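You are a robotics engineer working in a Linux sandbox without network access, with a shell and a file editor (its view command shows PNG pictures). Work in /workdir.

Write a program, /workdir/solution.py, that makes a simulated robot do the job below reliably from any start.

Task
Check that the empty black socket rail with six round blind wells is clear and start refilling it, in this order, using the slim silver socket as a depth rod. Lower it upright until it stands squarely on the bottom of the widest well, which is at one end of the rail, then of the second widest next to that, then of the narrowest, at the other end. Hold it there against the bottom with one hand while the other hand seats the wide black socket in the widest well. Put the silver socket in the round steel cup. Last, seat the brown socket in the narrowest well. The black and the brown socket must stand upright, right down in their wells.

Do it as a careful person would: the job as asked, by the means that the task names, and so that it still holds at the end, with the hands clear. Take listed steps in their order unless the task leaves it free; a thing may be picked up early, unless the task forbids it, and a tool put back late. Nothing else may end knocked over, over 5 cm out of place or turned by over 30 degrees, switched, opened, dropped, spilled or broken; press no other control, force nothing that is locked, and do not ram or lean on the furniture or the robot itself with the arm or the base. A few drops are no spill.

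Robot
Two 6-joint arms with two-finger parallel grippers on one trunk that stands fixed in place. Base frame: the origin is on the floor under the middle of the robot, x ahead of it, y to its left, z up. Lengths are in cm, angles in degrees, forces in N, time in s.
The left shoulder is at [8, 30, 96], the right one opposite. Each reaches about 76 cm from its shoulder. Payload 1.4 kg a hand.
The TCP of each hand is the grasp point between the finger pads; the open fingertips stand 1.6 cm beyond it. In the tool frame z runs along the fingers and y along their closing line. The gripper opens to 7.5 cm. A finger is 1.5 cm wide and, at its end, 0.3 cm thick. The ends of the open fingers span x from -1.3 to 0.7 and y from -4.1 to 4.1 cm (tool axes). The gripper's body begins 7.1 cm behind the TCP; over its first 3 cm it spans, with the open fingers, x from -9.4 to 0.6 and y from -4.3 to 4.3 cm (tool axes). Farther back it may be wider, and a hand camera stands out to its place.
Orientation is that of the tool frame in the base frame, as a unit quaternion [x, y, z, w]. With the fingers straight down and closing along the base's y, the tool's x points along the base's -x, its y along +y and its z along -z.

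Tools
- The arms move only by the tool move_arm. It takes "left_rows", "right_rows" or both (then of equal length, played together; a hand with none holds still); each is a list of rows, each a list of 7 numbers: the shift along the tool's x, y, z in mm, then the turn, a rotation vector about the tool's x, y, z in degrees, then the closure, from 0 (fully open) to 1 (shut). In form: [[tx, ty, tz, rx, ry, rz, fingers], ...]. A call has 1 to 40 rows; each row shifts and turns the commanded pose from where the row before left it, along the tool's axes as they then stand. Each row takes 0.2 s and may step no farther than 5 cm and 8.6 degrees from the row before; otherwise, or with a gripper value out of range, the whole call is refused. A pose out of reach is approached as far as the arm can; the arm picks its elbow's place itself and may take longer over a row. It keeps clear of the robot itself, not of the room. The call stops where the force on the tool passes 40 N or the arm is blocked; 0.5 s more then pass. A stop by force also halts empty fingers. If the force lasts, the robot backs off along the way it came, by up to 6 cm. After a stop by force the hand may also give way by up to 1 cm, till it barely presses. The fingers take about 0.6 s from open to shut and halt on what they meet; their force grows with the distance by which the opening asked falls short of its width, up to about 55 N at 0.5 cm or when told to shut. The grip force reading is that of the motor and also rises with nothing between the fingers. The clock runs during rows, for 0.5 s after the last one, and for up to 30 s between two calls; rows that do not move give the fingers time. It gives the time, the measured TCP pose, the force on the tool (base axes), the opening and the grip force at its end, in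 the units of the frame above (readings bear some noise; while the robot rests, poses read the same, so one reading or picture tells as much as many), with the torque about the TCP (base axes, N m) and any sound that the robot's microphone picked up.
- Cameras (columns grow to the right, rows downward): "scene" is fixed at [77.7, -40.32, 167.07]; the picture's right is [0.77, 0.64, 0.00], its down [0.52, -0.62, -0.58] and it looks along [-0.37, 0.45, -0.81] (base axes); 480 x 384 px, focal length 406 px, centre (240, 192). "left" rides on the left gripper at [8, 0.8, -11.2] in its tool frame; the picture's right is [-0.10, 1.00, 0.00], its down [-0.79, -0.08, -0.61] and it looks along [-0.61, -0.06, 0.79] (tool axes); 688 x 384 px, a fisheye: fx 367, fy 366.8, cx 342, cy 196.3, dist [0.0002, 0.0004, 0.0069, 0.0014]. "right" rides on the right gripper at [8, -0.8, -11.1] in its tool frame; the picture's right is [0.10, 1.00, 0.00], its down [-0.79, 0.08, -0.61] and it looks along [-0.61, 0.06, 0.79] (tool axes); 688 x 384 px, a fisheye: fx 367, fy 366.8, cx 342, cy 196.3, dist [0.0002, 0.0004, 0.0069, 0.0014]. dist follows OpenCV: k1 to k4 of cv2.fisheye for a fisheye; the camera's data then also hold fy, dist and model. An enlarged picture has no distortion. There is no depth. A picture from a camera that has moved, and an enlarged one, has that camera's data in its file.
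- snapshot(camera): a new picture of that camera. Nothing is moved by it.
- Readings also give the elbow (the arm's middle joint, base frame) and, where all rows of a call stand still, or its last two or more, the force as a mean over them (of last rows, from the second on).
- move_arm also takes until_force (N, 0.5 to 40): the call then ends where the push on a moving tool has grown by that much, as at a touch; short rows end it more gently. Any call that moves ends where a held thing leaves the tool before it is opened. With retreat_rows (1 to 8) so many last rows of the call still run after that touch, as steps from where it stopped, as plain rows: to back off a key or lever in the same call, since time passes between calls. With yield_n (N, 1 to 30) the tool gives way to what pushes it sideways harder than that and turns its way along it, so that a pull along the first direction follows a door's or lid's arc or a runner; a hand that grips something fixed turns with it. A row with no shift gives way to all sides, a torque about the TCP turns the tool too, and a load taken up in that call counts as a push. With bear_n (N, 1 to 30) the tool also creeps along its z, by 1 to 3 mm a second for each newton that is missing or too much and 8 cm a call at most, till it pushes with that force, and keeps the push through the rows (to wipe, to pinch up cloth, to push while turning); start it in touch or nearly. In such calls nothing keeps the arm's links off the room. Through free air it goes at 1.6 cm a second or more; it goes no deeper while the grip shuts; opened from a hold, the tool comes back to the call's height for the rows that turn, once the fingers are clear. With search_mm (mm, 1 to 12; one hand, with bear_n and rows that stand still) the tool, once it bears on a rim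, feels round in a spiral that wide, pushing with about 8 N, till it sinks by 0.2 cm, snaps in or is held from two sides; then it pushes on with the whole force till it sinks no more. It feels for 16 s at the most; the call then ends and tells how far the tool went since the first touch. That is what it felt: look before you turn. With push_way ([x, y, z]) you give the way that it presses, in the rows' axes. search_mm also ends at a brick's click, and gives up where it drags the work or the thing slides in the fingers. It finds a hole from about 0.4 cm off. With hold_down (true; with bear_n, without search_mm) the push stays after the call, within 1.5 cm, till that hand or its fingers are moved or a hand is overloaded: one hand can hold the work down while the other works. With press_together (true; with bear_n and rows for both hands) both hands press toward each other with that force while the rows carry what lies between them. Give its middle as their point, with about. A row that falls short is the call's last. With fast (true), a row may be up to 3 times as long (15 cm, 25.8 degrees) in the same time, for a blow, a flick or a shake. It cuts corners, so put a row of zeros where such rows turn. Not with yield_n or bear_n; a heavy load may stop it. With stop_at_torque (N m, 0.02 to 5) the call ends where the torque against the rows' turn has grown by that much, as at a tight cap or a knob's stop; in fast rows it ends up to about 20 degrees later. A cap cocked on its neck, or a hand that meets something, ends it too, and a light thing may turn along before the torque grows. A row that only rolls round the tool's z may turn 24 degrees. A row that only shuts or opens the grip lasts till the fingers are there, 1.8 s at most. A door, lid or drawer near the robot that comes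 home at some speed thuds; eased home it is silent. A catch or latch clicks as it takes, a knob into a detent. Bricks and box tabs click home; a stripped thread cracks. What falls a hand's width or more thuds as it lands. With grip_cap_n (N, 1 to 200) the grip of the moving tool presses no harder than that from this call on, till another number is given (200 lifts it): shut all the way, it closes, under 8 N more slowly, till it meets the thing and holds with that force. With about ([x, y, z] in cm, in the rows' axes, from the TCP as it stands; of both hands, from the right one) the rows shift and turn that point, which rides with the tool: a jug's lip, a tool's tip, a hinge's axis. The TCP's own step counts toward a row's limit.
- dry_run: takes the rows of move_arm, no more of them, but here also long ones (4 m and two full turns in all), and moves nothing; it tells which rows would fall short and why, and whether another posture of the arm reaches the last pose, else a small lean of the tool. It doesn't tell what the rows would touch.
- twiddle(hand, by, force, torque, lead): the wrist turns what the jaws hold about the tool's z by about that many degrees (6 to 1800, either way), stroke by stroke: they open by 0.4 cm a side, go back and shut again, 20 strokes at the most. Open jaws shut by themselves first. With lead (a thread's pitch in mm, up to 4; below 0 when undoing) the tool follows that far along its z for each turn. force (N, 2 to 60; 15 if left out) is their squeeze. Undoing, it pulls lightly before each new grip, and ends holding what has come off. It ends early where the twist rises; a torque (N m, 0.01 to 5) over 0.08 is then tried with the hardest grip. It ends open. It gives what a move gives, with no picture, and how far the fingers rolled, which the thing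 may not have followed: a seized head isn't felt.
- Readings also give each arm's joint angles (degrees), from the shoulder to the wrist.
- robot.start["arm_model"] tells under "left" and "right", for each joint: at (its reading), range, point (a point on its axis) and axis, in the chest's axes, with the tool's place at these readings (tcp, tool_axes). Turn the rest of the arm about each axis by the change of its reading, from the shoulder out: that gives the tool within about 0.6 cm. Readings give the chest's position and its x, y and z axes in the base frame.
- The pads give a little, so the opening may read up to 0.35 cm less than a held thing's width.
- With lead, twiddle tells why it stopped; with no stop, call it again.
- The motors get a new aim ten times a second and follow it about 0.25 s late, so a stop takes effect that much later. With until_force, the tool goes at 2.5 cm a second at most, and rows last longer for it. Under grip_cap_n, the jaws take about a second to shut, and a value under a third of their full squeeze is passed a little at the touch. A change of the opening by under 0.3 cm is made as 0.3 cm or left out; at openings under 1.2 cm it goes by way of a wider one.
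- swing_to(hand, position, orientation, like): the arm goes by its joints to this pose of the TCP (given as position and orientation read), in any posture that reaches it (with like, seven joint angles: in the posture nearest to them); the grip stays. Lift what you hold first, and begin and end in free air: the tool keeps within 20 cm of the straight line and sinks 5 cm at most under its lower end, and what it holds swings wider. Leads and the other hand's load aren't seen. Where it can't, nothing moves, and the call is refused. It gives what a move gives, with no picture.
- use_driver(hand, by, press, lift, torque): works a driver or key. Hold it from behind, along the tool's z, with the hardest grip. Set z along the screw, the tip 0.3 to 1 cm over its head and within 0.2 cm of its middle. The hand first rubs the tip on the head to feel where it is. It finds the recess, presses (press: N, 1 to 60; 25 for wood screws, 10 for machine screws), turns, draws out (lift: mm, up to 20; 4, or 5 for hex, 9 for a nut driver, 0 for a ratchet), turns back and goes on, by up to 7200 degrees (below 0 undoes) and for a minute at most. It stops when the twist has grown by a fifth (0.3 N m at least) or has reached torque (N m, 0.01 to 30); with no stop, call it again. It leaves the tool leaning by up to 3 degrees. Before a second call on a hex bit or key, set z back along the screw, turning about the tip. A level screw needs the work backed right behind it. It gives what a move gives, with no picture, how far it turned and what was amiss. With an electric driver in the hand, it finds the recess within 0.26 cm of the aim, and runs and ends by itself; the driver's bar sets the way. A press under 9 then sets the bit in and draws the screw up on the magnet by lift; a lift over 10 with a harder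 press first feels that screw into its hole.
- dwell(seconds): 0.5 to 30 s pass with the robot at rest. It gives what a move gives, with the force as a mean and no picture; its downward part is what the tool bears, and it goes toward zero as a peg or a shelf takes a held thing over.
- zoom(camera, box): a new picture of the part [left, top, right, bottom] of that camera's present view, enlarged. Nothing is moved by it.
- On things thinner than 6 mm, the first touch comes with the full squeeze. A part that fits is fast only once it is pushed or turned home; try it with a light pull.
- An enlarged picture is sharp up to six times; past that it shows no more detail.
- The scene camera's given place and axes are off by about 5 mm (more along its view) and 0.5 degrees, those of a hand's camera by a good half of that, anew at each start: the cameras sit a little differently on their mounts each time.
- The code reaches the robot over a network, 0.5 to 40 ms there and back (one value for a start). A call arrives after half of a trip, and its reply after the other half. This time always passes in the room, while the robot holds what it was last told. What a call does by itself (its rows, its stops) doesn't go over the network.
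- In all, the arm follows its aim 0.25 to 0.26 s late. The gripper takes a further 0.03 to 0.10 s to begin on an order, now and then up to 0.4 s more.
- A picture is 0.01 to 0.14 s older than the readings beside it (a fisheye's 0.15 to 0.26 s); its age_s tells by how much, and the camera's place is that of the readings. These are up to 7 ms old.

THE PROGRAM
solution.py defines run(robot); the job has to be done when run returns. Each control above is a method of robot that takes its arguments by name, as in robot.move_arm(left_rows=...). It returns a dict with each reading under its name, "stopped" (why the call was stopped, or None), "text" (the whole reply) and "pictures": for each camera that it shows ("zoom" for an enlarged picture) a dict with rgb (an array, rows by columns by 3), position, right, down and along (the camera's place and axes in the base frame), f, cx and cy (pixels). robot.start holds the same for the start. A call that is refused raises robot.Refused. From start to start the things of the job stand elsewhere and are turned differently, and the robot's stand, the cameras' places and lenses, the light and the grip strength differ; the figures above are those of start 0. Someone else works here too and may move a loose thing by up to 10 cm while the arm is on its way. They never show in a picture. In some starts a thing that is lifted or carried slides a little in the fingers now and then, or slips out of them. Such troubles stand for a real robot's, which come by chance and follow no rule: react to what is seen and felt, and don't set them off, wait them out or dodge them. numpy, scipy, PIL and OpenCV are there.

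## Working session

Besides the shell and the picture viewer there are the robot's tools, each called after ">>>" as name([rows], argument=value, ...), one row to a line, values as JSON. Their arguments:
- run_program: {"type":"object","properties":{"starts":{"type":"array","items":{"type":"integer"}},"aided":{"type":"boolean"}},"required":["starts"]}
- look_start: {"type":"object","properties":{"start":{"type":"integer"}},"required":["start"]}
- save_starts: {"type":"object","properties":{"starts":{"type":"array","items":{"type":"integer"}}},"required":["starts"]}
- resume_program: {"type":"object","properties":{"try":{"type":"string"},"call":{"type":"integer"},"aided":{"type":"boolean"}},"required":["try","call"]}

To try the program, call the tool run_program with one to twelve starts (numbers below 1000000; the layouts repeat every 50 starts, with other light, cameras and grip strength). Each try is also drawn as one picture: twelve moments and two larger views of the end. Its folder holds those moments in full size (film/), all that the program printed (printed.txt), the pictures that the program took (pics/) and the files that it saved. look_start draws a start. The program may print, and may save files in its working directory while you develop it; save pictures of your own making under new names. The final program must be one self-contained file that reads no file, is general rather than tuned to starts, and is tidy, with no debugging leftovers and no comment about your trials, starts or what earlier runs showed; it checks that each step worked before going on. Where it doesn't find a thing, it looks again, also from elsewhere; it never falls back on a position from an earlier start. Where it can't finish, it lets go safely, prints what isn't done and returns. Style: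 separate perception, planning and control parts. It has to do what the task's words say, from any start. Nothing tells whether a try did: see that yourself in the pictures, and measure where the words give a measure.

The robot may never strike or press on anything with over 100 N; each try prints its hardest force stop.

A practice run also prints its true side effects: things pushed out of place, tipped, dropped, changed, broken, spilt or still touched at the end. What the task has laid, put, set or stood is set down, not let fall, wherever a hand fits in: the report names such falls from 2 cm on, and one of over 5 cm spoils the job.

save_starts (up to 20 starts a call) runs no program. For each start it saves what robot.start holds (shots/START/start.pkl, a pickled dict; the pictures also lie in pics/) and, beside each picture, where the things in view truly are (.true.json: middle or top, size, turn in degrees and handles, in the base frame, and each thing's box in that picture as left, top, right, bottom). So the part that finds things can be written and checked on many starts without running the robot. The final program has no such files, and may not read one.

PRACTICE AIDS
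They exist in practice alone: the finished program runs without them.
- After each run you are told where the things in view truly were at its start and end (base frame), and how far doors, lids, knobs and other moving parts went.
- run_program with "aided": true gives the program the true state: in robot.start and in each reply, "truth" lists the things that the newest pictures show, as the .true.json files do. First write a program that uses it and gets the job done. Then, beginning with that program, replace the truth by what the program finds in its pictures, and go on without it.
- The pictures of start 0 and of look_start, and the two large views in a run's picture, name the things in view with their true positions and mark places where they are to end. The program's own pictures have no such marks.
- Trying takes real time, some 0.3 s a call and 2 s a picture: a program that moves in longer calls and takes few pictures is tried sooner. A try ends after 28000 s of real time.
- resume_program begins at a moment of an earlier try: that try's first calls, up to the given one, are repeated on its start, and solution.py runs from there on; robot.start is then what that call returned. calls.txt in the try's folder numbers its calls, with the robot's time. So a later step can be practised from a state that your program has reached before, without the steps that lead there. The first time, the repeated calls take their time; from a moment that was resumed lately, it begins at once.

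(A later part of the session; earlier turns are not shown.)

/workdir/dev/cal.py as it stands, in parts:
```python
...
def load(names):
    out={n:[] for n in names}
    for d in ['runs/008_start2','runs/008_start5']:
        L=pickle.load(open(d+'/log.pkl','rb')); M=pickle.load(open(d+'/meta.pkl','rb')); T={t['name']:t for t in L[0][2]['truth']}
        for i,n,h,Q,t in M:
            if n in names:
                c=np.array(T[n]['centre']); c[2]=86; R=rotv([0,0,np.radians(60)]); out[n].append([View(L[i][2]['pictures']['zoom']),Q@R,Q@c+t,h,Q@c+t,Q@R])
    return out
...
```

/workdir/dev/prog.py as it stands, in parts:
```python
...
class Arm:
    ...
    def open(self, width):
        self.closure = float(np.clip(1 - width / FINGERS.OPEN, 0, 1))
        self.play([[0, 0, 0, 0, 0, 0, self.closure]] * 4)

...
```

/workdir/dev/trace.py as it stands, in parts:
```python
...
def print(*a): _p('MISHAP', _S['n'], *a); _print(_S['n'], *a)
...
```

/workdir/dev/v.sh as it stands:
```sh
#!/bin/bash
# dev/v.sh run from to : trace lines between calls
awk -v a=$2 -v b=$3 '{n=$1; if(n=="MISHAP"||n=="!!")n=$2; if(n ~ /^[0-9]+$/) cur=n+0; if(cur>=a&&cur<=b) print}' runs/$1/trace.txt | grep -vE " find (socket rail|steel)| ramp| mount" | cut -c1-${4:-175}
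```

```bash
cd /workdir; dev/v.sh 036_start268 0 30; dev/v.sh 036_start268 66 230 | grep -vE "settle" | cut -c1-160
```

```text
   18 find black socket (array([60.26, 17.43, 87.5 ]), array([0., 0., 1.])) true [60.9 18.7 87.5] 0 -82.0 sc 0.75 sh 1.00 next 0.51
   18 find brown socket (array([43.37, -9.41, 88.  ]), array([0., 0., 1.])) true [44.1 -7.9 88. ] 0 -107.0 sc 0.76 sh 1.00 next 0.47
   18 find silver socket None true [40.4  7.6 88.5] 0 -58.0 sc 0.45 sh 1.00 next 0.43
   21 find silver socket (array([42.01,  6.63, 88.5 ]), array([-0., -0.,  1.])) true [40.4  7.6 88.5] 0 -58.0 sc 0.73 sh 1.00 next 0.55
  plan silver socket [42.01  6.63 86.  ] cost 0.56 tilt 42 slant 0 bite 2.1
   23 sight l silver sc 0.83 sh 1.00 ppc  41 tipz 97.13 d [ 1.74  0.18 -1.39] [2.9 3.7 0. ] err [ 1.74  0.18 -1.39] [-0.3  4.7  0.3] 
  plan silver socket [42.01  6.63 86.  ] cost 0.36 tilt 36 slant 0 bite 2.1
   27 sight l silver sc 0.81 sh 1.00 ppc  86 tipz 94.72 d [ 0.1  -0.05  0.01] [0.2 0.2 0. ] err [ 1.84  0.12 -1.38] [-0.3  4.9  0.3] 
   29 sight l silver sc 0.82 sh 1.00 ppc  83 tipz 92.39 d [-0.03 -0.03 -0.01] [-0.  0. -0.] err [ 1.81  0.09 -1.39] [-0.3  4.9  0.3] 
   67 grip  l silver sc 0.78/0.79 mer 0.63/0.64 sh 0.81 w 1.39 foot [ 2.32 -0.    4.16] d [ 0.02  0.01 -0.01] 0.3 lean 0.9 true 6 est-true [-3.69 -0.1  -5.46]
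   70 grip  l silver sc 0.78/0.78 mer 0.64/0.64 sh 0.82 w 1.39 foot [2.32 0.   4.16] d [-0.  0. -0.] 0.0 lean 0.3 true 2 est-true [0.25 0.   0.54]
   82 sink l 12 calls load [-0.52  0.28 -0.9 ] miss [-0.2   0.17 -0.37] 0.7
   87 sight l silver sc 0.78 sh 1.00 ppc  44 tipz 92.50 d [ 0.14 -0.05 -0.5 ] [ 0.9  1.6 -0. ] err [-0.29 -0.34 -1.45] [0.6 4.8 0.9] 
 88 END stand left t=114.1 silver socket [51.7  7.9 88.5] 0 rel [3.64 9.49 0.  ] silver [3.64 9.49 0.  ] 0 
  plan silver socket [51.25  6.49 86.  ] cost 0.46 tilt 39 slant -0 bite 2.1
   91 sight l silver sc 0.78 sh 0.95 ppc  72 tipz 98.66 d [ 0.08 -0.2  -0.09] [0.3 0.2 0. ] err [-0.21 -0.54 -1.53] [0.5 5.1 1. ] 
  plan silver socket [51.25  6.49 86.  ] cost 0.45 tilt 39 slant -0 bite 2.1
   95 sight l silver sc 0.81 sh 1.00 ppc  93 tipz 95.01 d [-0.01 -0.09 -0.  ] [-0.   0.1 -0. ] err [-0.22 -0.63 -1.54] [0.5 5.2 1. ] 
   97 sight l silver sc 0.81 sh 1.00 ppc  79 tipz 92.10 d [-0.08  0.07  0.06] [-0.2 -0.2 -0. ] err [-0.3  -0.56 -1.47] [0.6 4.9 1. ] 
  100 sight l silver sc 0.76 sh 1.00 ppc  85 tipz 90.04 d [ 0.07  0.1  -0.07] [0.1 0.1 0. ] err [-0.23 -0.46 -1.54] [0.5 5.  1. ] 
  103 sight l silver sc 0.78 sh 1.00 ppc  92 tipz 89.67 d [0.05 0.1  0.01] [ 0.   0.2 -0. ] err [-0.18 -0.36 -1.53] [0.6 5.1 0.9] 
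  104 sight l silver sc 0.76 sh 1.00 ppc  97 tipz 89.67 d [-0.01  0.    0.  ] [ 0.   0.1 -0. ] err [-0.18 -0.36 -1.52] [0.6 5.2 1. ] 
  108 grip  l silver sc 0.74/0.74 mer 0.60/0.60 sh 0.82 w 1.41 foot [ 2.35 -0.03  4.06] d [0.01 0.1  0.02] 0.5 lean 0.4 true 1 est-true [0.37 0.17 0.1 ]
109 END pick left t=136.9 silver socket [51.6  8.1 90.3] 1 rel [3.76 9.68 1.8 ] silver [3.76 9.68 1.8 ] 1 
  113 grip  l silver sc 0.77/0.78 mer 0.62/0.64 sh 0.82 w 1.41 foot [ 2.37 -0.02  4.05] d [ 0.02  0.01 -0.01] 0.4 lean 1.4 true 1 est-true [0.55 0.36 0.02]
  114 sight l socket sc 0.87 sh 0.77 ppc  33 tipz 90.76 d [-0.67 -0.12 -0.06] [-0.  -0.1 -0.2] err [-0.85 -0.47 -1.58] [0.7 5.1 1.1] 
  116 grip  l silver sc 0.75/0.75 mer 0.61/0.62 sh 0.82 w 1.41 foot [ 2.36 -0.02  4.06] d [-0.02  0.    0.01] 0.3 lean 1.6 true 2 est-true [0.04 0.03 0.02]
  117 sight l socket sc 0.88 sh 0.57 ppc  47 tipz 89.98 d [-0.01 -0.01 -0.04] [0.1 0.1 0. ] err [-0.86 -0.48 -1.62] [0.6 5.3 1.1] 
  119 grip  l silver sc 0.77/0.77 mer 0.63/0.63 sh 0.82 w 1.41 foot [ 2.36 -0.01  4.06] d [ 0.    0.   -0.01] 0.0 lean 1.9 true 2 est-true [0.03 0.08 0.03]
  120 sight l socket sc 0.87 sh 0.57 ppc  47 tipz 89.45 d [-0.04  0.01  0.02] [ 0.   0.1 -0. ] err [-0.9  -0.47 -1.6 ] [0.7 5.4 1.1] 
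  122 sink l 2 calls load [0. 0. 0.] miss [ 0.13 -0.05 -1.08] 1.6
  130 sink l 8 calls load [-0.88  0.32 -1.77] miss [ 0.23 -0.08  0.03] 0.1
  132 grip  l silver sc 0.68/0.75 mer 0.34/0.38 sh 0.50 w 1.41 foot [2.56 0.01 3.83] d [ 0.2   0.02 -0.22] 3.0 lean 4.2 true 1 est-true [-0.25 -0.07  0.03]
  133 sight l socket sc 0.78 sh 0.57 ppc  43 tipz 86.48 d [0.11 0.06 0.05] [0.3 0.2 0.2] err [-0.79 -0.41 -1.56] [0.4 5.7 1. ] 
133 END sound left t=161.6 silver socket [61.9  7.1 88.9] 1 rel [8.05 0.26 0.4 ] silver [8.05 0.26 0.4 ] 1 EXC
MISHAP 133 Mishap: the silver socket does not stand squarely on the bottom of the well.
  148 find black socket (array([60.25, 17.44, 87.5 ]), array([0., 0., 1.])) true [60.9 18.7 87.5] 0 -82.0 sc 0.69 sh 1.00 next 0.48
  148 find brown socket None true [44.1 -7.9 88. ] 0 -107.0 sc 0.45 sh 1.00 next 0.36
  149 grip  l silver sc 0.58/0.75 mer 0.47/0.62 sh 0.82 w 1.41 foot [2.37 0.   4.05] d [-0.19 -0.01  0.22] 2.8 lean 1.2 true 1 est-true [0.2  0.32 0.7 ]
  150 sight l socket sc 0.86 sh 0.72 ppc  31 tipz 90.12 d [-0.29 -0.15 -0.66] [ 0.7  1.6 -0.4] err [-0.76 -0.39 -1.6 ] [0.5 5.2 1. ] 
  151 grip  l silver sc 0.75/0.75 mer 0.62/0.62 sh 0.82 w 1.41 foot [2.37 0.   4.05] d [ 0.  0. -0.] 0.0 lean 0.7 true 1 est-true [-0.08  0.07  0.02]
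  152 sight l socket sc 0.85 sh 0.58 ppc  49 tipz 90.11 d [ 0.02 -0.02 -0.01] [ 0.   0.1 -0. ] err [-0.74 -0.41 -1.61] [0.6 5.2 1. ] 
  154 grip  l silver sc 0.75/0.75 mer 0.61/0.61 sh 0.82 w 1.41 foot [2.36 0.   4.06] d [-0.01  0.    0.01] 0.1 lean 0.7 true 1 est-true [ 0.08  0.01 -0.05]
  155 sight l socket sc 0.86 sh 0.57 ppc  47 tipz 89.56 d [-0.02  0.03  0.  ] [-0.   0.2  0.1] err [-0.76 -0.39 -1.6 ] [0.6 5.4 0.9] 
  160 sink l 5 calls load [0. 0. 0.] miss [ 0.07 -0.03 -0.55] 0.8
  167 sink l 7 calls load [-1.18  0.51 -1.91] miss [ 0.23 -0.09  0.09] 0.1
  169 grip  l silver sc 0.68/0.74 mer 0.34/0.37 sh 0.50 w 1.41 foot [ 2.37 -0.    4.04] d [ 0.01 -0.   -0.01] 0.1 lean 1.4 true 1 est-true [ 0.13 -0.05 -0.08]
  170 sight l socket sc 0.78 sh 0.57 ppc  42 tipz 86.43 d [0.01 0.11 0.12] [0.3 0.1 0.1] err [-0.74 -0.27 -1.49] [0.3 5.6 0.9] 
171 END sound left t=202.3 silver socket [61.8  7.1 88.9] 1 rel [7.99 0.49 0.4 ] silver [7.99 0.49 0.4 ] 1 
  177 grip  l silver sc 0.77/0.78 mer 0.63/0.64 sh 0.82 w 1.41 foot [2.38 0.   4.04] d [ 0.01  0.   -0.01] 0.2 lean 1.5 true 1 est-true [ 0.05 -0.09  0.27]
  178 sight l socket sc 0.86 sh 0.91 ppc  28 tipz 90.88 d [ 0.1   0.16 -0.3 ] [-0.3 -0.4  0.1] err [-0.64 -0.11 -1.79] [0.3 5.1 0.8] 
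  182 grip  l silver sc 0.78/0.78 mer 0.64/0.64 sh 0.82 w 1.41 foot [ 2.38 -0.    4.04] d [-0. -0.  0.] 0.0 lean 1.2 true 1 est-true [ 0.06  0.07 -0.02]
  183 sight l socket sc 0.89 sh 0.83 ppc  34 tipz 90.41 d [ 0.03 -0.02  0.03] [ 0.   0.1 -0.1] err [-0.61 -0.13 -1.76] [0.4 5.2 0.9] 
  189 grip  l silver sc 0.68/0.69 mer 0.55/0.57 sh 0.82 w 1.41 foot [ 2.36 -0.    4.06] d [-0.02 -0.    0.02] 0.3 lean 1.3 true 2 est-true [ 0.07  0.06 -0.  ]
  190 sight l socket sc 0.83 sh 0.83 ppc  32 tipz 88.70 d [-0.02 -0.08  0.01] [ 0.   0.2 -0.2] err [-0.63 -0.21 -1.75] [0.6 5.4 1. ] 
  193 sink l 3 calls load [0. 0. 0.] miss [-0.07  0.08 -1.06] 0.2
  202 sink l 9 calls load [-1.03  0.47 -1.95] miss [0.11 0.01 0.13] 0.4
  204 grip  l silver sc 0.69/0.75 mer 0.33/0.36 sh 0.48 w 1.39 foot [ 2.37 -0.    4.05] d [ 0.01 -0.   -0.01] 0.1 lean 0.9 true 1 est-true [ 0.03  0.02 -0.13]
  205 sight l socket sc 0.74 sh 0.79 ppc  32 tipz 86.40 d [ 0.03 -0.04  0.13] [ 0. -0. -0.] err [-0.6  -0.25 -1.62] [0.6 5.4 1. ] 
206 END sound left t=240.1 silver socket [60.1  3.8 88.9] 1 rel [4.29 0.24 0.4 ] silver [4.29 0.24 0.4 ] 1 
  plan silver socket [51.25  3.25 86.  ] (inf, None)
  plan silver socket [51.25  6.25 86.  ] (inf, None)
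  plan silver socket [51.25  9.25 86.  ] (inf, None)
  plan silver socket [54.25  9.25 86.  ] (inf, None)
  plan silver socket [51.25  0.25 86.  ] cost 3.16 tilt 54 slant 25 bite 2.1
  plan silver socket [54.25  6.25 86.  ] (inf, None)
  213 grip  l silver sc 0.77/0.78 mer 0.63/0.63 sh 0.82 w 1.39 foot [2.38 0.   4.03] d [ 0.01  0.   -0.02] 0.1 lean 0.2 true 0 est-true [-0.16 -0.14  0.18]
  216 grip  l silver sc 0.67/0.68 mer 0.54/0.55 sh 0.82 w 1.39 foot [2.38 0.   4.03] d [-0.  0.  0.] 0.1 lean 0.8 true 1 est-true [-0.14 -0.05  0.12]
  227 sink l 11 calls load [-0.42  0.27 -0.88] miss [-0.24  0.23  0.  ] 0.8
```

```bash
cd /workdir; cat > dev/el.py <<'E'
import pickle, sys, glob, numpy as np
rows=[]
for r in sorted(sum([glob.glob(a) for a in sys.argv[1:]],[])):
    try: d=pickle.load(open(r+'/trace.pkl','rb'))
    except Exception: continue
    out=[]
    for side in ('left','right'):
        J=[];F=[];N=[];S=0;P=[]
        for n,name,kw,o in d['moves']:
            if side+'_rows' in kw and side+'_joint angles' in o:
                J.append(o[side+'_joint angles'][3]);F.append(np.linalg.norm(o[side+'_ft_force']));N.append(n);S+=bool(o.get('stopped'));P.append(o[side+'_position'])
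        J=np.array(J);F=np.array(F);i=J.argmin()
        out.append('%s minJ %4.1f @%3d (%3.0f,%3.0f) n<30:%2d Fmax(J<35) %2.0f st %d'%(side[0],J[i],N[i],P[i][0],P[i][1],(J<30).sum(),F[J<35].max(initial=0),S))
    print(r[5:],' | '.join(out))
E
python3 dev/el.py 'runs/036*' 'runs/035*' 'runs/031*' 'runs/030*' 'runs/029*'
```

```text
029_start157 l minJ 41.7 @ 40 ( 66, 12) n<30: 0 Fmax(J<35)  0 st 0 | r minJ 32.0 @261 ( 77,-19) n<30: 0 Fmax(J<35) 15 st 0
029_start158 l minJ 53.4 @275 ( 67,  7) n<30: 0 Fmax(J<35)  0 st 0 | r minJ 46.6 @301 ( 75,-22) n<30: 0 Fmax(J<35)  0 st 0
029_start165 l minJ 48.4 @ 42 ( 61,  7) n<30: 0 Fmax(J<35)  0 st 0 | r minJ 41.2 @305 ( 53, -7) n<30: 0 Fmax(J<35)  0 st 0
029_start166 l minJ 41.3 @ 36 ( 61, 16) n<30: 0 Fmax(J<35)  0 st 0 | r minJ 50.8 @325 ( 61, -6) n<30: 0 Fmax(J<35)  0 st 0
029_start168 l minJ 51.6 @ 38 ( 61,  6) n<30: 0 Fmax(J<35)  0 st 0 | r minJ 48.0 @301 ( 54, -8) n<30: 0 Fmax(J<35)  0 st 0
029_start169 l minJ 46.3 @ 39 ( 67,  7) n<30: 0 Fmax(J<35)  0 st 0 | r minJ 48.5 @316 ( 71,-19) n<30: 0 Fmax(J<35)  0 st 0
029_start170 l minJ 51.3 @253 ( 67, 12) n<30: 0 Fmax(J<35)  0 st 0 | r minJ 47.6 @328 ( 58, -2) n<30: 0 Fmax(J<35)  0 st 0
029_start171 l minJ 47.5 @ 43 ( 61,  7) n<30: 0 Fmax(J<35)  0 st 0 | r minJ 53.0 @293 ( 53, -7) n<30: 0 Fmax(J<35)  0 st 0
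029_start172 l minJ 43.4 @206 ( 62, 12) n<30: 0 Fmax(J<35)  0 st 0 | r minJ 41.6 @318 ( 53, -3) n<30: 0 Fmax(J<35)  0 st 0
029_start173 l minJ 49.2 @ 39 ( 67,  7) n<30: 0 Fmax(J<35)  0 st 0 | r minJ 49.4 @276 ( 71,-20) n<30: 0 Fmax(J<35)  0 st 0
029_start174 l minJ 48.9 @ 46 ( 67, 12) n<30: 0 Fmax(J<35)  0 st 0 | r minJ 46.1 @258 ( 71,-19) n<30: 0 Fmax(J<35)  0 st 0
029_start175 l minJ 45.0 @ 41 ( 56, 11) n<30: 0 Fmax(J<35)  0 st 0 | r minJ 54.2 @323 ( 48, -3) n<30: 0 Fmax(J<35)  0 st 0
030_start105 l minJ 38.5 @ 47 ( 61,  7) n<30: 0 Fmax(J<35)  0 st 0 | r minJ 53.5 @276 ( 72,-19) n<30: 0 Fmax(J<35)  0 st 0
030_start165 l minJ 48.7 @236 ( 61,  7) n<30: 0 Fmax(J<35)  0 st 0 | r minJ 51.6 @289 ( 53, -7) n<30: 0 Fmax(J<35)  0 st 0
030_start176 l minJ 48.4 @ 40 ( 56, 12) n<30: 0 Fmax(J<35)  0 st 0 | r minJ 48.3 @256 ( 62,-18) n<30: 0 Fmax(J<35)  0 st 0
030_start177 l minJ 32.6 @291 ( 72, 17) n<30: 0 Fmax(J<35)  9 st 0 | r minJ 47.7 @351 ( 63,  2) n<30: 0 Fmax(J<35)  0 st 0
030_start178 l minJ 21.1 @288 ( 54,  8) n<30:24 Fmax(J<35) 24 st 1 | r minJ 52.5 @161 ( 53, -7) n<30: 0 Fmax(J<35)  0 st 0
030_start179 l minJ 51.1 @217 ( 66,  7) n<30: 0 Fmax(J<35)  0 st 0 | r minJ 40.8 @280 ( 77,-22) n<30: 0 Fmax(J<35)  0 st 0
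030_start180 l minJ 46.3 @ 39 ( 62,  8) n<30: 0 Fmax(J<35)  0 st 0 | r minJ 47.1 @155 ( 53, -8) n<30: 0 Fmax(J<35)  0 st 0
030_start181 l minJ 52.7 @ 42 ( 66, 12) n<30: 0 Fmax(J<35)  0 st 0 | r minJ 43.3 @298 ( 72,-27) n<30: 0 Fmax(J<35)  0 st 0
030_start182 l minJ 32.6 @218 ( 66,  2) n<30: 0 Fmax(J<35)  4 st 0 | r minJ 52.5 @342 ( 58,-11) n<30: 0 Fmax(J<35)  0 st 0
030_start183 l minJ 49.1 @ 43 ( 56,  7) n<30: 0 Fmax(J<35)  0 st 0 | r minJ 54.4 @229 ( 62,-19) n<30: 0 Fmax(J<35)  0 st 0
030_start184 l minJ 44.5 @249 ( 61,  7) n<30: 0 Fmax(J<35)  0 st 0 | r minJ 48.2 @306 ( 53, -8) n<30: 0 Fmax(J<35)  0 st 0
030_start185 l minJ 46.2 @ 43 ( 61,  6) n<30: 0 Fmax(J<35)  0 st 0 | r minJ 47.6 @162 ( 54, -7) n<30: 0 Fmax(J<35)  0 st 0
031_start120 l minJ 44.8 @ 50 ( 66, 12) n<30: 0 Fmax(J<35)  0 st 0 | r minJ 52.8 @172 ( 58, -2) n<30: 0 Fmax(J<35)  0 st 0
031_start178 l minJ 16.5 @257 ( 63,  7) n<30: 9 Fmax(J<35) 12 st 0 | r minJ 50.9 @162 ( 53, -7) n<30: 0 Fmax(J<35)  0 st 0
031_start186 l minJ 48.4 @ 38 ( 66, 22) n<30: 0 Fmax(J<35)  0 st 0 | r minJ 49.9 @158 ( 58,  7) n<30: 0 Fmax(J<35)  0 st 0
031_start187 l minJ 44.0 @197 ( 61,  7) n<30: 0 Fmax(J<35)  0 st 0 | r minJ 47.8 @263 ( 63,-33) n<30: 0 Fmax(J<35)  0 st 1
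031_start188 l minJ 45.5 @ 40 ( 61, 12) n<30: 0 Fmax(J<35)  0 st 0 | r minJ 47.9 @323 ( 57, -9) n<30: 0 Fmax(J<35)  0 st 0
031_start189 l minJ 51.2 @244 ( 62, 12) n<30: 0 Fmax(J<35)  0 st 0 | r minJ 46.3 @193 ( 53, -3) n<30: 0 Fmax(J<35)  0 st 0
031_start200 l minJ 53.3 @233 ( 62,  7) n<30: 0 Fmax(J<35)  0 st 0 | r minJ 45.6 @288 ( 53, -6) n<30: 0 Fmax(J<35)  0 st 0
031_start201 l minJ 46.6 @250 ( 66,  1) n<30: 0 Fmax(J<35)  0 st 0 | r minJ 40.5 @298 ( 76,-20) n<30: 0 Fmax(J<35)  0 st 1
035_start202 l minJ 43.0 @ 42 ( 61, 12) n<30: 0 Fmax(J<35)  0 st 0 | r minJ 41.4 @151 ( 54, -3) n<30: 0 Fmax(J<35)  0 st 0
035_start203 l minJ 52.3 @293 ( 61,  2) n<30: 0 Fmax(J<35)  0 st 0 | r minJ 47.0 @156 ( 53,-12) n<30: 0 Fmax(J<35)  0 st 0
035_start204 l minJ 33.7 @221 ( 66,  2) n<30: 0 Fmax(J<35) 10 st 0 | r minJ 50.4 @158 ( 58,-12) n<30: 0 Fmax(J<35)  0 st 0
035_start205 l minJ 46.6 @ 42 ( 61,  6) n<30: 0 Fmax(J<35)  0 st 0 | r minJ 49.0 @297 ( 54, -7) n<30: 0 Fmax(J<35)  0 st 0
035_start206 l minJ 50.5 @217 ( 57,  7) n<30: 0 Fmax(J<35)  0 st 0 | r minJ 50.0 @223 ( 56,-26) n<30: 0 Fmax(J<35)  0 st 0
035_start207 l minJ 46.8 @247 ( 67, 12) n<30: 0 Fmax(J<35)  0 st 0 | r minJ 47.4 @264 ( 75,-19) n<30: 0 Fmax(J<35)  0 st 0
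035_start208 l minJ 40.1 @ 44 ( 66,  7) n<30: 0 Fmax(J<35)  0 st 0 | r minJ 48.9 @351 ( 59, -8) n<30: 0 Fmax(J<35)  0 st 0
035_start209 l minJ 42.1 @199 ( 57,  7) n<30: 0 Fmax(J<35)  0 st 0 | r minJ 50.4 @266 ( 57,-15) n<30: 0 Fmax(J<35)  0 st 0
035_start210 l minJ 45.7 @ 42 ( 66, 12) n<30: 0 Fmax(J<35)  0 st 0 | r minJ 52.4 @335 ( 58, -3) n<30: 0 Fmax(J<35)  0 st 0
035_start211 l minJ 49.8 @242 ( 66,  6) n<30: 0 Fmax(J<35)  0 st 0 | r minJ 49.4 @358 ( 58, -8) n<30: 0 Fmax(J<35)  0 st 0
035_start212 l minJ 46.7 @204 ( 62, 17) n<30: 0 Fmax(J<35)  0 st 0 | r minJ 46.5 @283 ( 54,  2) n<30: 0 Fmax(J<35)  0 st 0
035_start213 l minJ 44.0 @203 ( 62,  2) n<30: 0 Fmax(J<35)  0 st 0 | r minJ 46.8 @308 ( 54,-12) n<30: 0 Fmax(J<35)  0 st 0
036_start264 l minJ 38.2 @235 ( 67,  7) n<30: 0 Fmax(J<35)  0 st 0 | r minJ 46.2 @243 ( 58, -8) n<30: 0 Fmax(J<35)  0 st 0
036_start265 l minJ 49.4 @ 42 ( 61,  7) n<30: 0 Fmax(J<35)  0 st 0 | r minJ 49.0 @279 ( 53, -7) n<30: 0 Fmax(J<35)  0 st 0
036_start266 l minJ 44.3 @ 45 ( 61, 17) n<30: 0 Fmax(J<35)  0 st 0 | r minJ 49.8 @318 ( 61, -6) n<30: 0 Fmax(J<35)  0 st 0
036_start267 l minJ 36.0 @210 ( 66,  2) n<30: 0 Fmax(J<35)  0 st 0 | r minJ 51.5 @339 ( 58,-13) n<30: 0 Fmax(J<35)  0 st 0
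036_start268 l minJ 17.7 @ 44 ( 62,  6) n<30: 6 Fmax(J<35) 36 st 4 | r minJ 48.4 @395 ( 53, -8) n<30: 0 Fmax(J<35)  0 st 0
036_start269 l minJ 47.9 @ 41 ( 66,  7) n<30: 0 Fmax(J<35)  0 st 0 | r minJ 50.4 @332 ( 58, -8) n<30: 0 Fmax(J<35)  0 st 0
036_start270 l minJ 52.7 @269 ( 67, 12) n<30: 0 Fmax(J<35)  0 st 0 | r minJ 54.0 @171 ( 58, -2) n<30: 0 Fmax(J<35)  0 st 0
036_start271 l minJ 46.9 @ 44 ( 61,  7) n<30: 0 Fmax(J<35)  0 st 0 | r minJ 51.4 @297 ( 53, -7) n<30: 0 Fmax(J<35)  0 st 0
036_start272 l minJ 47.6 @242 ( 62, 12) n<30: 0 Fmax(J<35)  0 st 0 | r minJ 43.7 @157 ( 46, 10) n<30: 0 Fmax(J<35)  0 st 0
036_start273 l minJ 47.0 @ 41 ( 66,  6) n<30: 0 Fmax(J<35)  0 st 0 | r minJ 48.2 @381 ( 59, -8) n<30: 0 Fmax(J<35)  0 st 0
036_start274 l minJ 51.3 @254 ( 67, 12) n<30: 0 Fmax(J<35)  0 st 0 | r minJ 47.6 @317 ( 65, -8) n<30: 0 Fmax(J<35)  0 st 0
036_start275 l minJ 52.6 @225 ( 56, 12) n<30: 0 Fmax(J<35)  0 st 0 | r minJ 53.6 @280 ( 49, -3) n<30: 0 Fmax(J<35)  0 st 0
```

```bash
cd /workdir; cat src/80_job.py; dev/v.sh 031_start178 205 262 | cut -c1-170
```

```text
# ======================================================================
# The job
# ======================================================================

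class Job:
    """The steps of the job, each tried again after a mishap and a new look round."""

    TRIES = 8

    def __init__(self, robot):
        self.robot, self.world = robot, World()
        left, right = self.hands = [Hand(robot, side, self.world) for side in ("left", "right")]
        left.arm.other, right.arm.other = right.arm, left.arm
        self.filler, self.holder = left, right
        self.first_scene = None
        self.loose = [RAIL, CUP, BLACK, BROWN, SILVER]      # things that have to be kept track of
        self.to_do = [("find the things", self.prepare),
                      ("sound the widest well", lambda: self.sound(WIDEST)),
                      ("sound the second widest well", lambda: self.sound(SECOND)),
                      ("sound the narrowest well", self.sound_narrowest),
                      ("seat the black socket while the silver one is held down", self.seat_black),
                      ("put the silver socket in the cup", self.put_away),
                      ("seat the brown socket", self.seat_brown)]

    # ----- looking round -----

    def lookouts(self, hand, shape):
        """Pictures by a hand's camera: of where a thing was last, then of the hand's side of the bench."""
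        side = hand.arm.reach.base[1]
        spots = [((x, share * side, BENCH), 0) for x, share in ((46, 0.5), (62, 0.5), (52, 0), (66, -0.2))]
        if shape in self.world.places:
            spots = [(self.world.places[shape].p, slant) for slant in (0, 30, -30)] + spots
        for spot, slant in spots:
            view = hand.survey(np.array(spot), slant, shape)
            if view:
                yield view, HAND_DOUBT, [shape]

    def viewpoints(self, hands, missing, scene):
        """Ever new pictures for as long as things are `missing`, and what to look for in each."""
        yield scene, SCENE_DOUBT, self.loose
        for hand in hands:
            if hand.held:
                hand.set_aside()
            for shape in list(missing):
                for lookout in self.lookouts(hand, shape):
                    yield lookout
                    if shape not in missing:
                        break
            hand.park()
        for swing in (0, 50):
            for hand in hands:
                hand.park(swing)
            yield scene_view(self.robot), SCENE_DOUBT, self.loose

    def look_round(self, hands, needed, scene, handled=None):
        """Find the loose things anew, first in the picture `scene`, until those `needed` are seen."""
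        settled = [hand.held for hand in self.hands] + list(self.world.seated)
        missing = [shape for shape in self.loose if shape in needed and shape not in settled]
        for view, doubt, shapes in self.viewpoints(hands, missing, scene):
            for shape in shapes:
                earlier = self.first_scene if shape is handled else None
                place = None if shape in settled else find(view, shape, doubt, earlier)
                if place:
                    self.world.put(shape, place)
                    missing[:] = [other for other in missing if other is not shape]
                if place or shape is RAIL and shape in self.world.places:     # lest it be taken for a socket
                    view.block(self.world.places[shape] @ shape.corners, None if shape is CUP else 0)
            if not missing:
                return
        raise Mishap("not to be seen: " + ", ".join(shape.name for shape in missing), *missing)

    def recover(self, hand, socket, lost):
        """After a mishap: get clear, see where things are, and stand `socket` up if it has fallen."""
        hand.back_off()
        if socket in self.loose and RAIL not in lost:
            hand.look_in_rail(socket)
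        for _ in range(5):
            needed = [shape for shape in lost + [socket] if not self.world.in_cup(shape)]
            self.look_round([hand], needed, scene_view(self.robot), socket)
            if self.world.in_cup(socket) or not self.world.places.get(socket, Pose()).lying:
                return
            hand.park()
            hand.stand_up(socket)
            hand.park()
        raise Mishap(f"the {socket.name} can't be stood up")

    def attempt(self, hand, socket, action):
        """Carry out `action`, in which `hand` works with `socket`; after a mishap, look and try again."""
        lost = None
        for left in reversed(range(self.TRIES)):
            try:
                if lost is not None:
                    self.recover(hand, socket, lost)
                return action()
            except Mishap as mishap:
                print(f"Mishap: {mishap}.")
                lost = mishap.lost
                if not left:
                    raise

    # ----- steps -----

    def prepare(self):
        for hand in self.hands:
            self.attempt(hand, None, hand.get_ready)
        scene = self.first_scene = scene_view(self.robot)
        self.look_round(self.hands, self.loose, scene)
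        for shape, place in self.world.places.items():
            scene.block(place @ shape.corners, 0)
        self.world.clutter = clutter(scene)
        self.world.front = min(place.p[0] for place in self.world.places.values())
        if self.world.bottom(WIDEST)[1] < self.world.bottom(NARROWEST)[1]:
            self.holder, self.filler = self.hands
        self.attempt(self.holder, None, self.holder.park)

    def sound(self, well):
        hand = self.filler

        def action():
            hand.fetch(SILVER, [hand.planner.in_well(WIDEST), hand.planner.in_well(SECOND)])
            hand.sound(well)
        self.attempt(hand, SILVER, action)

    def holder_errands(self):
        return [self.holder.planner.in_well(NARROWEST), self.holder.planner.in_cup()]

    def hand_over(self):
        """Stand the silver socket where the other hand can take it."""
        def cost(foot):
            return min(20, self.holder.planner.grasp(SILVER, Pose(foot), self.holder_errands())[0])

        hand = self.filler
        if hand.held or cost(self.world.places[SILVER].p) == 20:
            hand.fetch(SILVER, [])
            berths = hand.planner.on_bench(SILVER, hand.source * (1, 0.5, 1))[:6]
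            hand.stand([berth._replace(cost=berth.cost + cost(berth.foot)) for berth in berths])
        hand.park()

    def hold(self):
        """See to it that the silver socket is held against the bottom of the narrowest well."""
        hand = self.holder
        if not hand.keeps_down(NARROWEST):
            hand.fetch(SILVER, self.holder_errands())
            hand.sound(NARROWEST)

    def sound_narrowest(self):
        self.attempt(self.filler, SILVER, self.hand_over)
        self.attempt(self.holder, SILVER, self.hold)

    def seat(self, hand, socket, well, beforehand=None):
        def action():
            if self.world.seated.get(socket) == well and hand.look_into(well, socket)[1]:
                return
            hand.fetch(socket, [hand.planner.in_well(well)])
            if beforehand:
                beforehand()
            hand.seat(well)
        self.attempt(hand, socket, action)
        self.loose.remove(socket)
        self.attempt(hand, None, hand.park)

    def seat_black(self):
        self.seat(self.filler, BLACK, WIDEST, lambda: self.attempt(self.holder, SILVER, self.hold))

    def put_away(self):
        hand = self.holder

        def action():
            if not self.world.in_cup(SILVER):
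                hand.fetch(SILVER, [hand.planner.in_cup()])
                hand.put_in_cup()
        self.attempt(hand, SILVER, action)
        self.loose.remove(SILVER)

    def seat_brown(self):
        self.seat(self.holder, BROWN, NARROWEST)

    def work(self):
        while self.to_do:
            self.to_do[0][1]()
            del self.to_do[0]


def run(robot):
    job = Job(robot)
    try:
        job.work()
    except (Mishap, robot.Refused, np.linalg.LinAlgError) as failure:
        for hand in job.hands:
            hand.give_up()
        print(f"Gave up ({failure}). Not done: " + "; ".join(name for name, _ in job.to_do) + ".")
  206 sight l black  sc 0.69 sh 1.00 ppc 111 tipz 87.77 d [-0.04 -0.06  0.02] [-0.2 -0.4 -0. ] err [-1.85 -0.3   1.3 ] [ 1.1 -5.3  2.2] 
  207 sight l black  sc 0.70 sh 1.00 ppc 122 tipz 87.75 d [ 0.01 -0.01 -0.01] [0. 0. 0.] err [-1.84 -0.3   1.28] [ 1.1 -5.3  2.2] 
  211 grip  l black  sc 0.66/0.66 mer 0.45/0.45 sh 0.69 w 3.0 foot [ 1.24 -0.01  2.44] d [-0.03 -0.08 -0.04] 1.7 lean 1.6 true 0 est-true [ 0.02 -0.1   0.12]
212 END pick left t=259.4 black socket [44.2  8.7 89.6] 0 rel [ 0.58 16.39  2.1 ] silver [-8.65 -0.03  0.4 ] 1 
  214 grip  r silver sc 0.79/0.80 mer 0.37/0.38 sh 0.47 w 1.37 foot [1.56 0.01 4.23] d [ 0.01  0.   -0.01] 0.1 lean 1.2 true 1 est-true [ 0.02 -0.13  0.01]
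  215 sight r socket sc 0.76 sh 0.47 ppc  53 tipz 86.41 d [0.03 0.   0.  ] [ 0.  0. -0.] err [-1.23 -0.41 -0.91] [0.4 6.1 0.2] 
  218 grip  l black  sc 0.60/0.79 mer 0.41/0.52 sh 0.68 w 3.0 foot [ 1.25 -0.01  2.5 ] d [ 0.01 -0.01  0.06] 1.2 lean 1.0 true 2 est-true [-0.73 -0.13 -2.3 ]
  219 sight l socket sc 0.85 sh 0.64 ppc  35 tipz 92.89 d [ 0.68 -0.05  2.06] [-1.1 -2.4 -0.2] err [-1.16 -0.35  3.34] [ 1.4 -7.9  2.2] 
  222 grip  l black  sc 0.60/0.60 mer 0.39/0.40 sh 0.66 w 3.0 foot [ 1.26 -0.01  2.49] d [ 0.    0.   -0.01] 0.0 lean 1.1 true 2 est-true [ 1.14 -0.09  2.46]
  223 sight l socket sc 0.64 sh 0.51 ppc  43 tipz 88.23 d [-0.83  0.42 -2.6 ] [0.5 1.8 0. ] err [-1.99  0.07  0.74] [ 1.5 -6.1  2.1] 
  228 settle l 5 calls True [ 0.   -0.02 -0.14] 0.1
  229 grip  l black  sc 0.70/0.70 mer 0.46/0.46 sh 0.66 w 3.0 foot [ 1.26 -0.01  2.49] d [ 0.   -0.   -0.01] 0.0 lean 0.1 true 2 est-true [ 0.57 -0.18 -0.02]
  230 sight l socket sc 0.79 sh 0.61 ppc  40 tipz 89.31 d [-0.35  0.33  0.06] [ 0.7  1.4 -0. ] err [-2.34  0.4   0.79] [ 1.4 -4.5  2.2] 
  235 settle l 5 calls False [ 0.19 -0.06  0.68] 0.5
  236 grip  l black  sc 0.64/0.64 mer 0.42/0.42 sh 0.66 w 3.0 foot [ 1.26 -0.01  2.48] d [ 0.    0.   -0.01] 0.0 lean 0.5 true 1 est-true [-0.09 -0.09 -0.15]
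  237 sight l socket sc 0.72 sh 0.55 ppc  43 tipz 88.56 d [0.17 0.03 0.11] [ 0.   0.3 -0.2] err [-2.17  0.43  0.91] [ 1.6 -4.2  2.3] 
  243 sink l 6 calls load [0. 0. 0.] miss [-0.08  0.05 -1.21] 0.6
  247 sink l 4 calls load [-0.22  0.15 -0.52] miss [-0.21  0.11 -0.46] 0.6
  253 sight l socket sc 0.76 sh 0.58 ppc  41 tipz 91.70 d [-0.23  0.06 -0.16] [0.4 0.5 1.3] err [-2.41  0.49  0.74] [ 0.6 -3.7  1.5] 
  254 seat? black socket sc 0.74/0.74 sh 0.39 lean 0.9 [ 0.03 -0.12 -0.18] [True, True]
255 END seat left t=304.4 black socket [62.4  6.6 87.9] 0 rel [ 7.91 -0.15  0.4 ] silver [-8.61 -0.04  0.4 ] 0 
  259 settle l 4 calls EXC [ 0.93 -0.42  2.97] 4.7
MISHAP 259 Mishap: the left hand can't get where it should.
```

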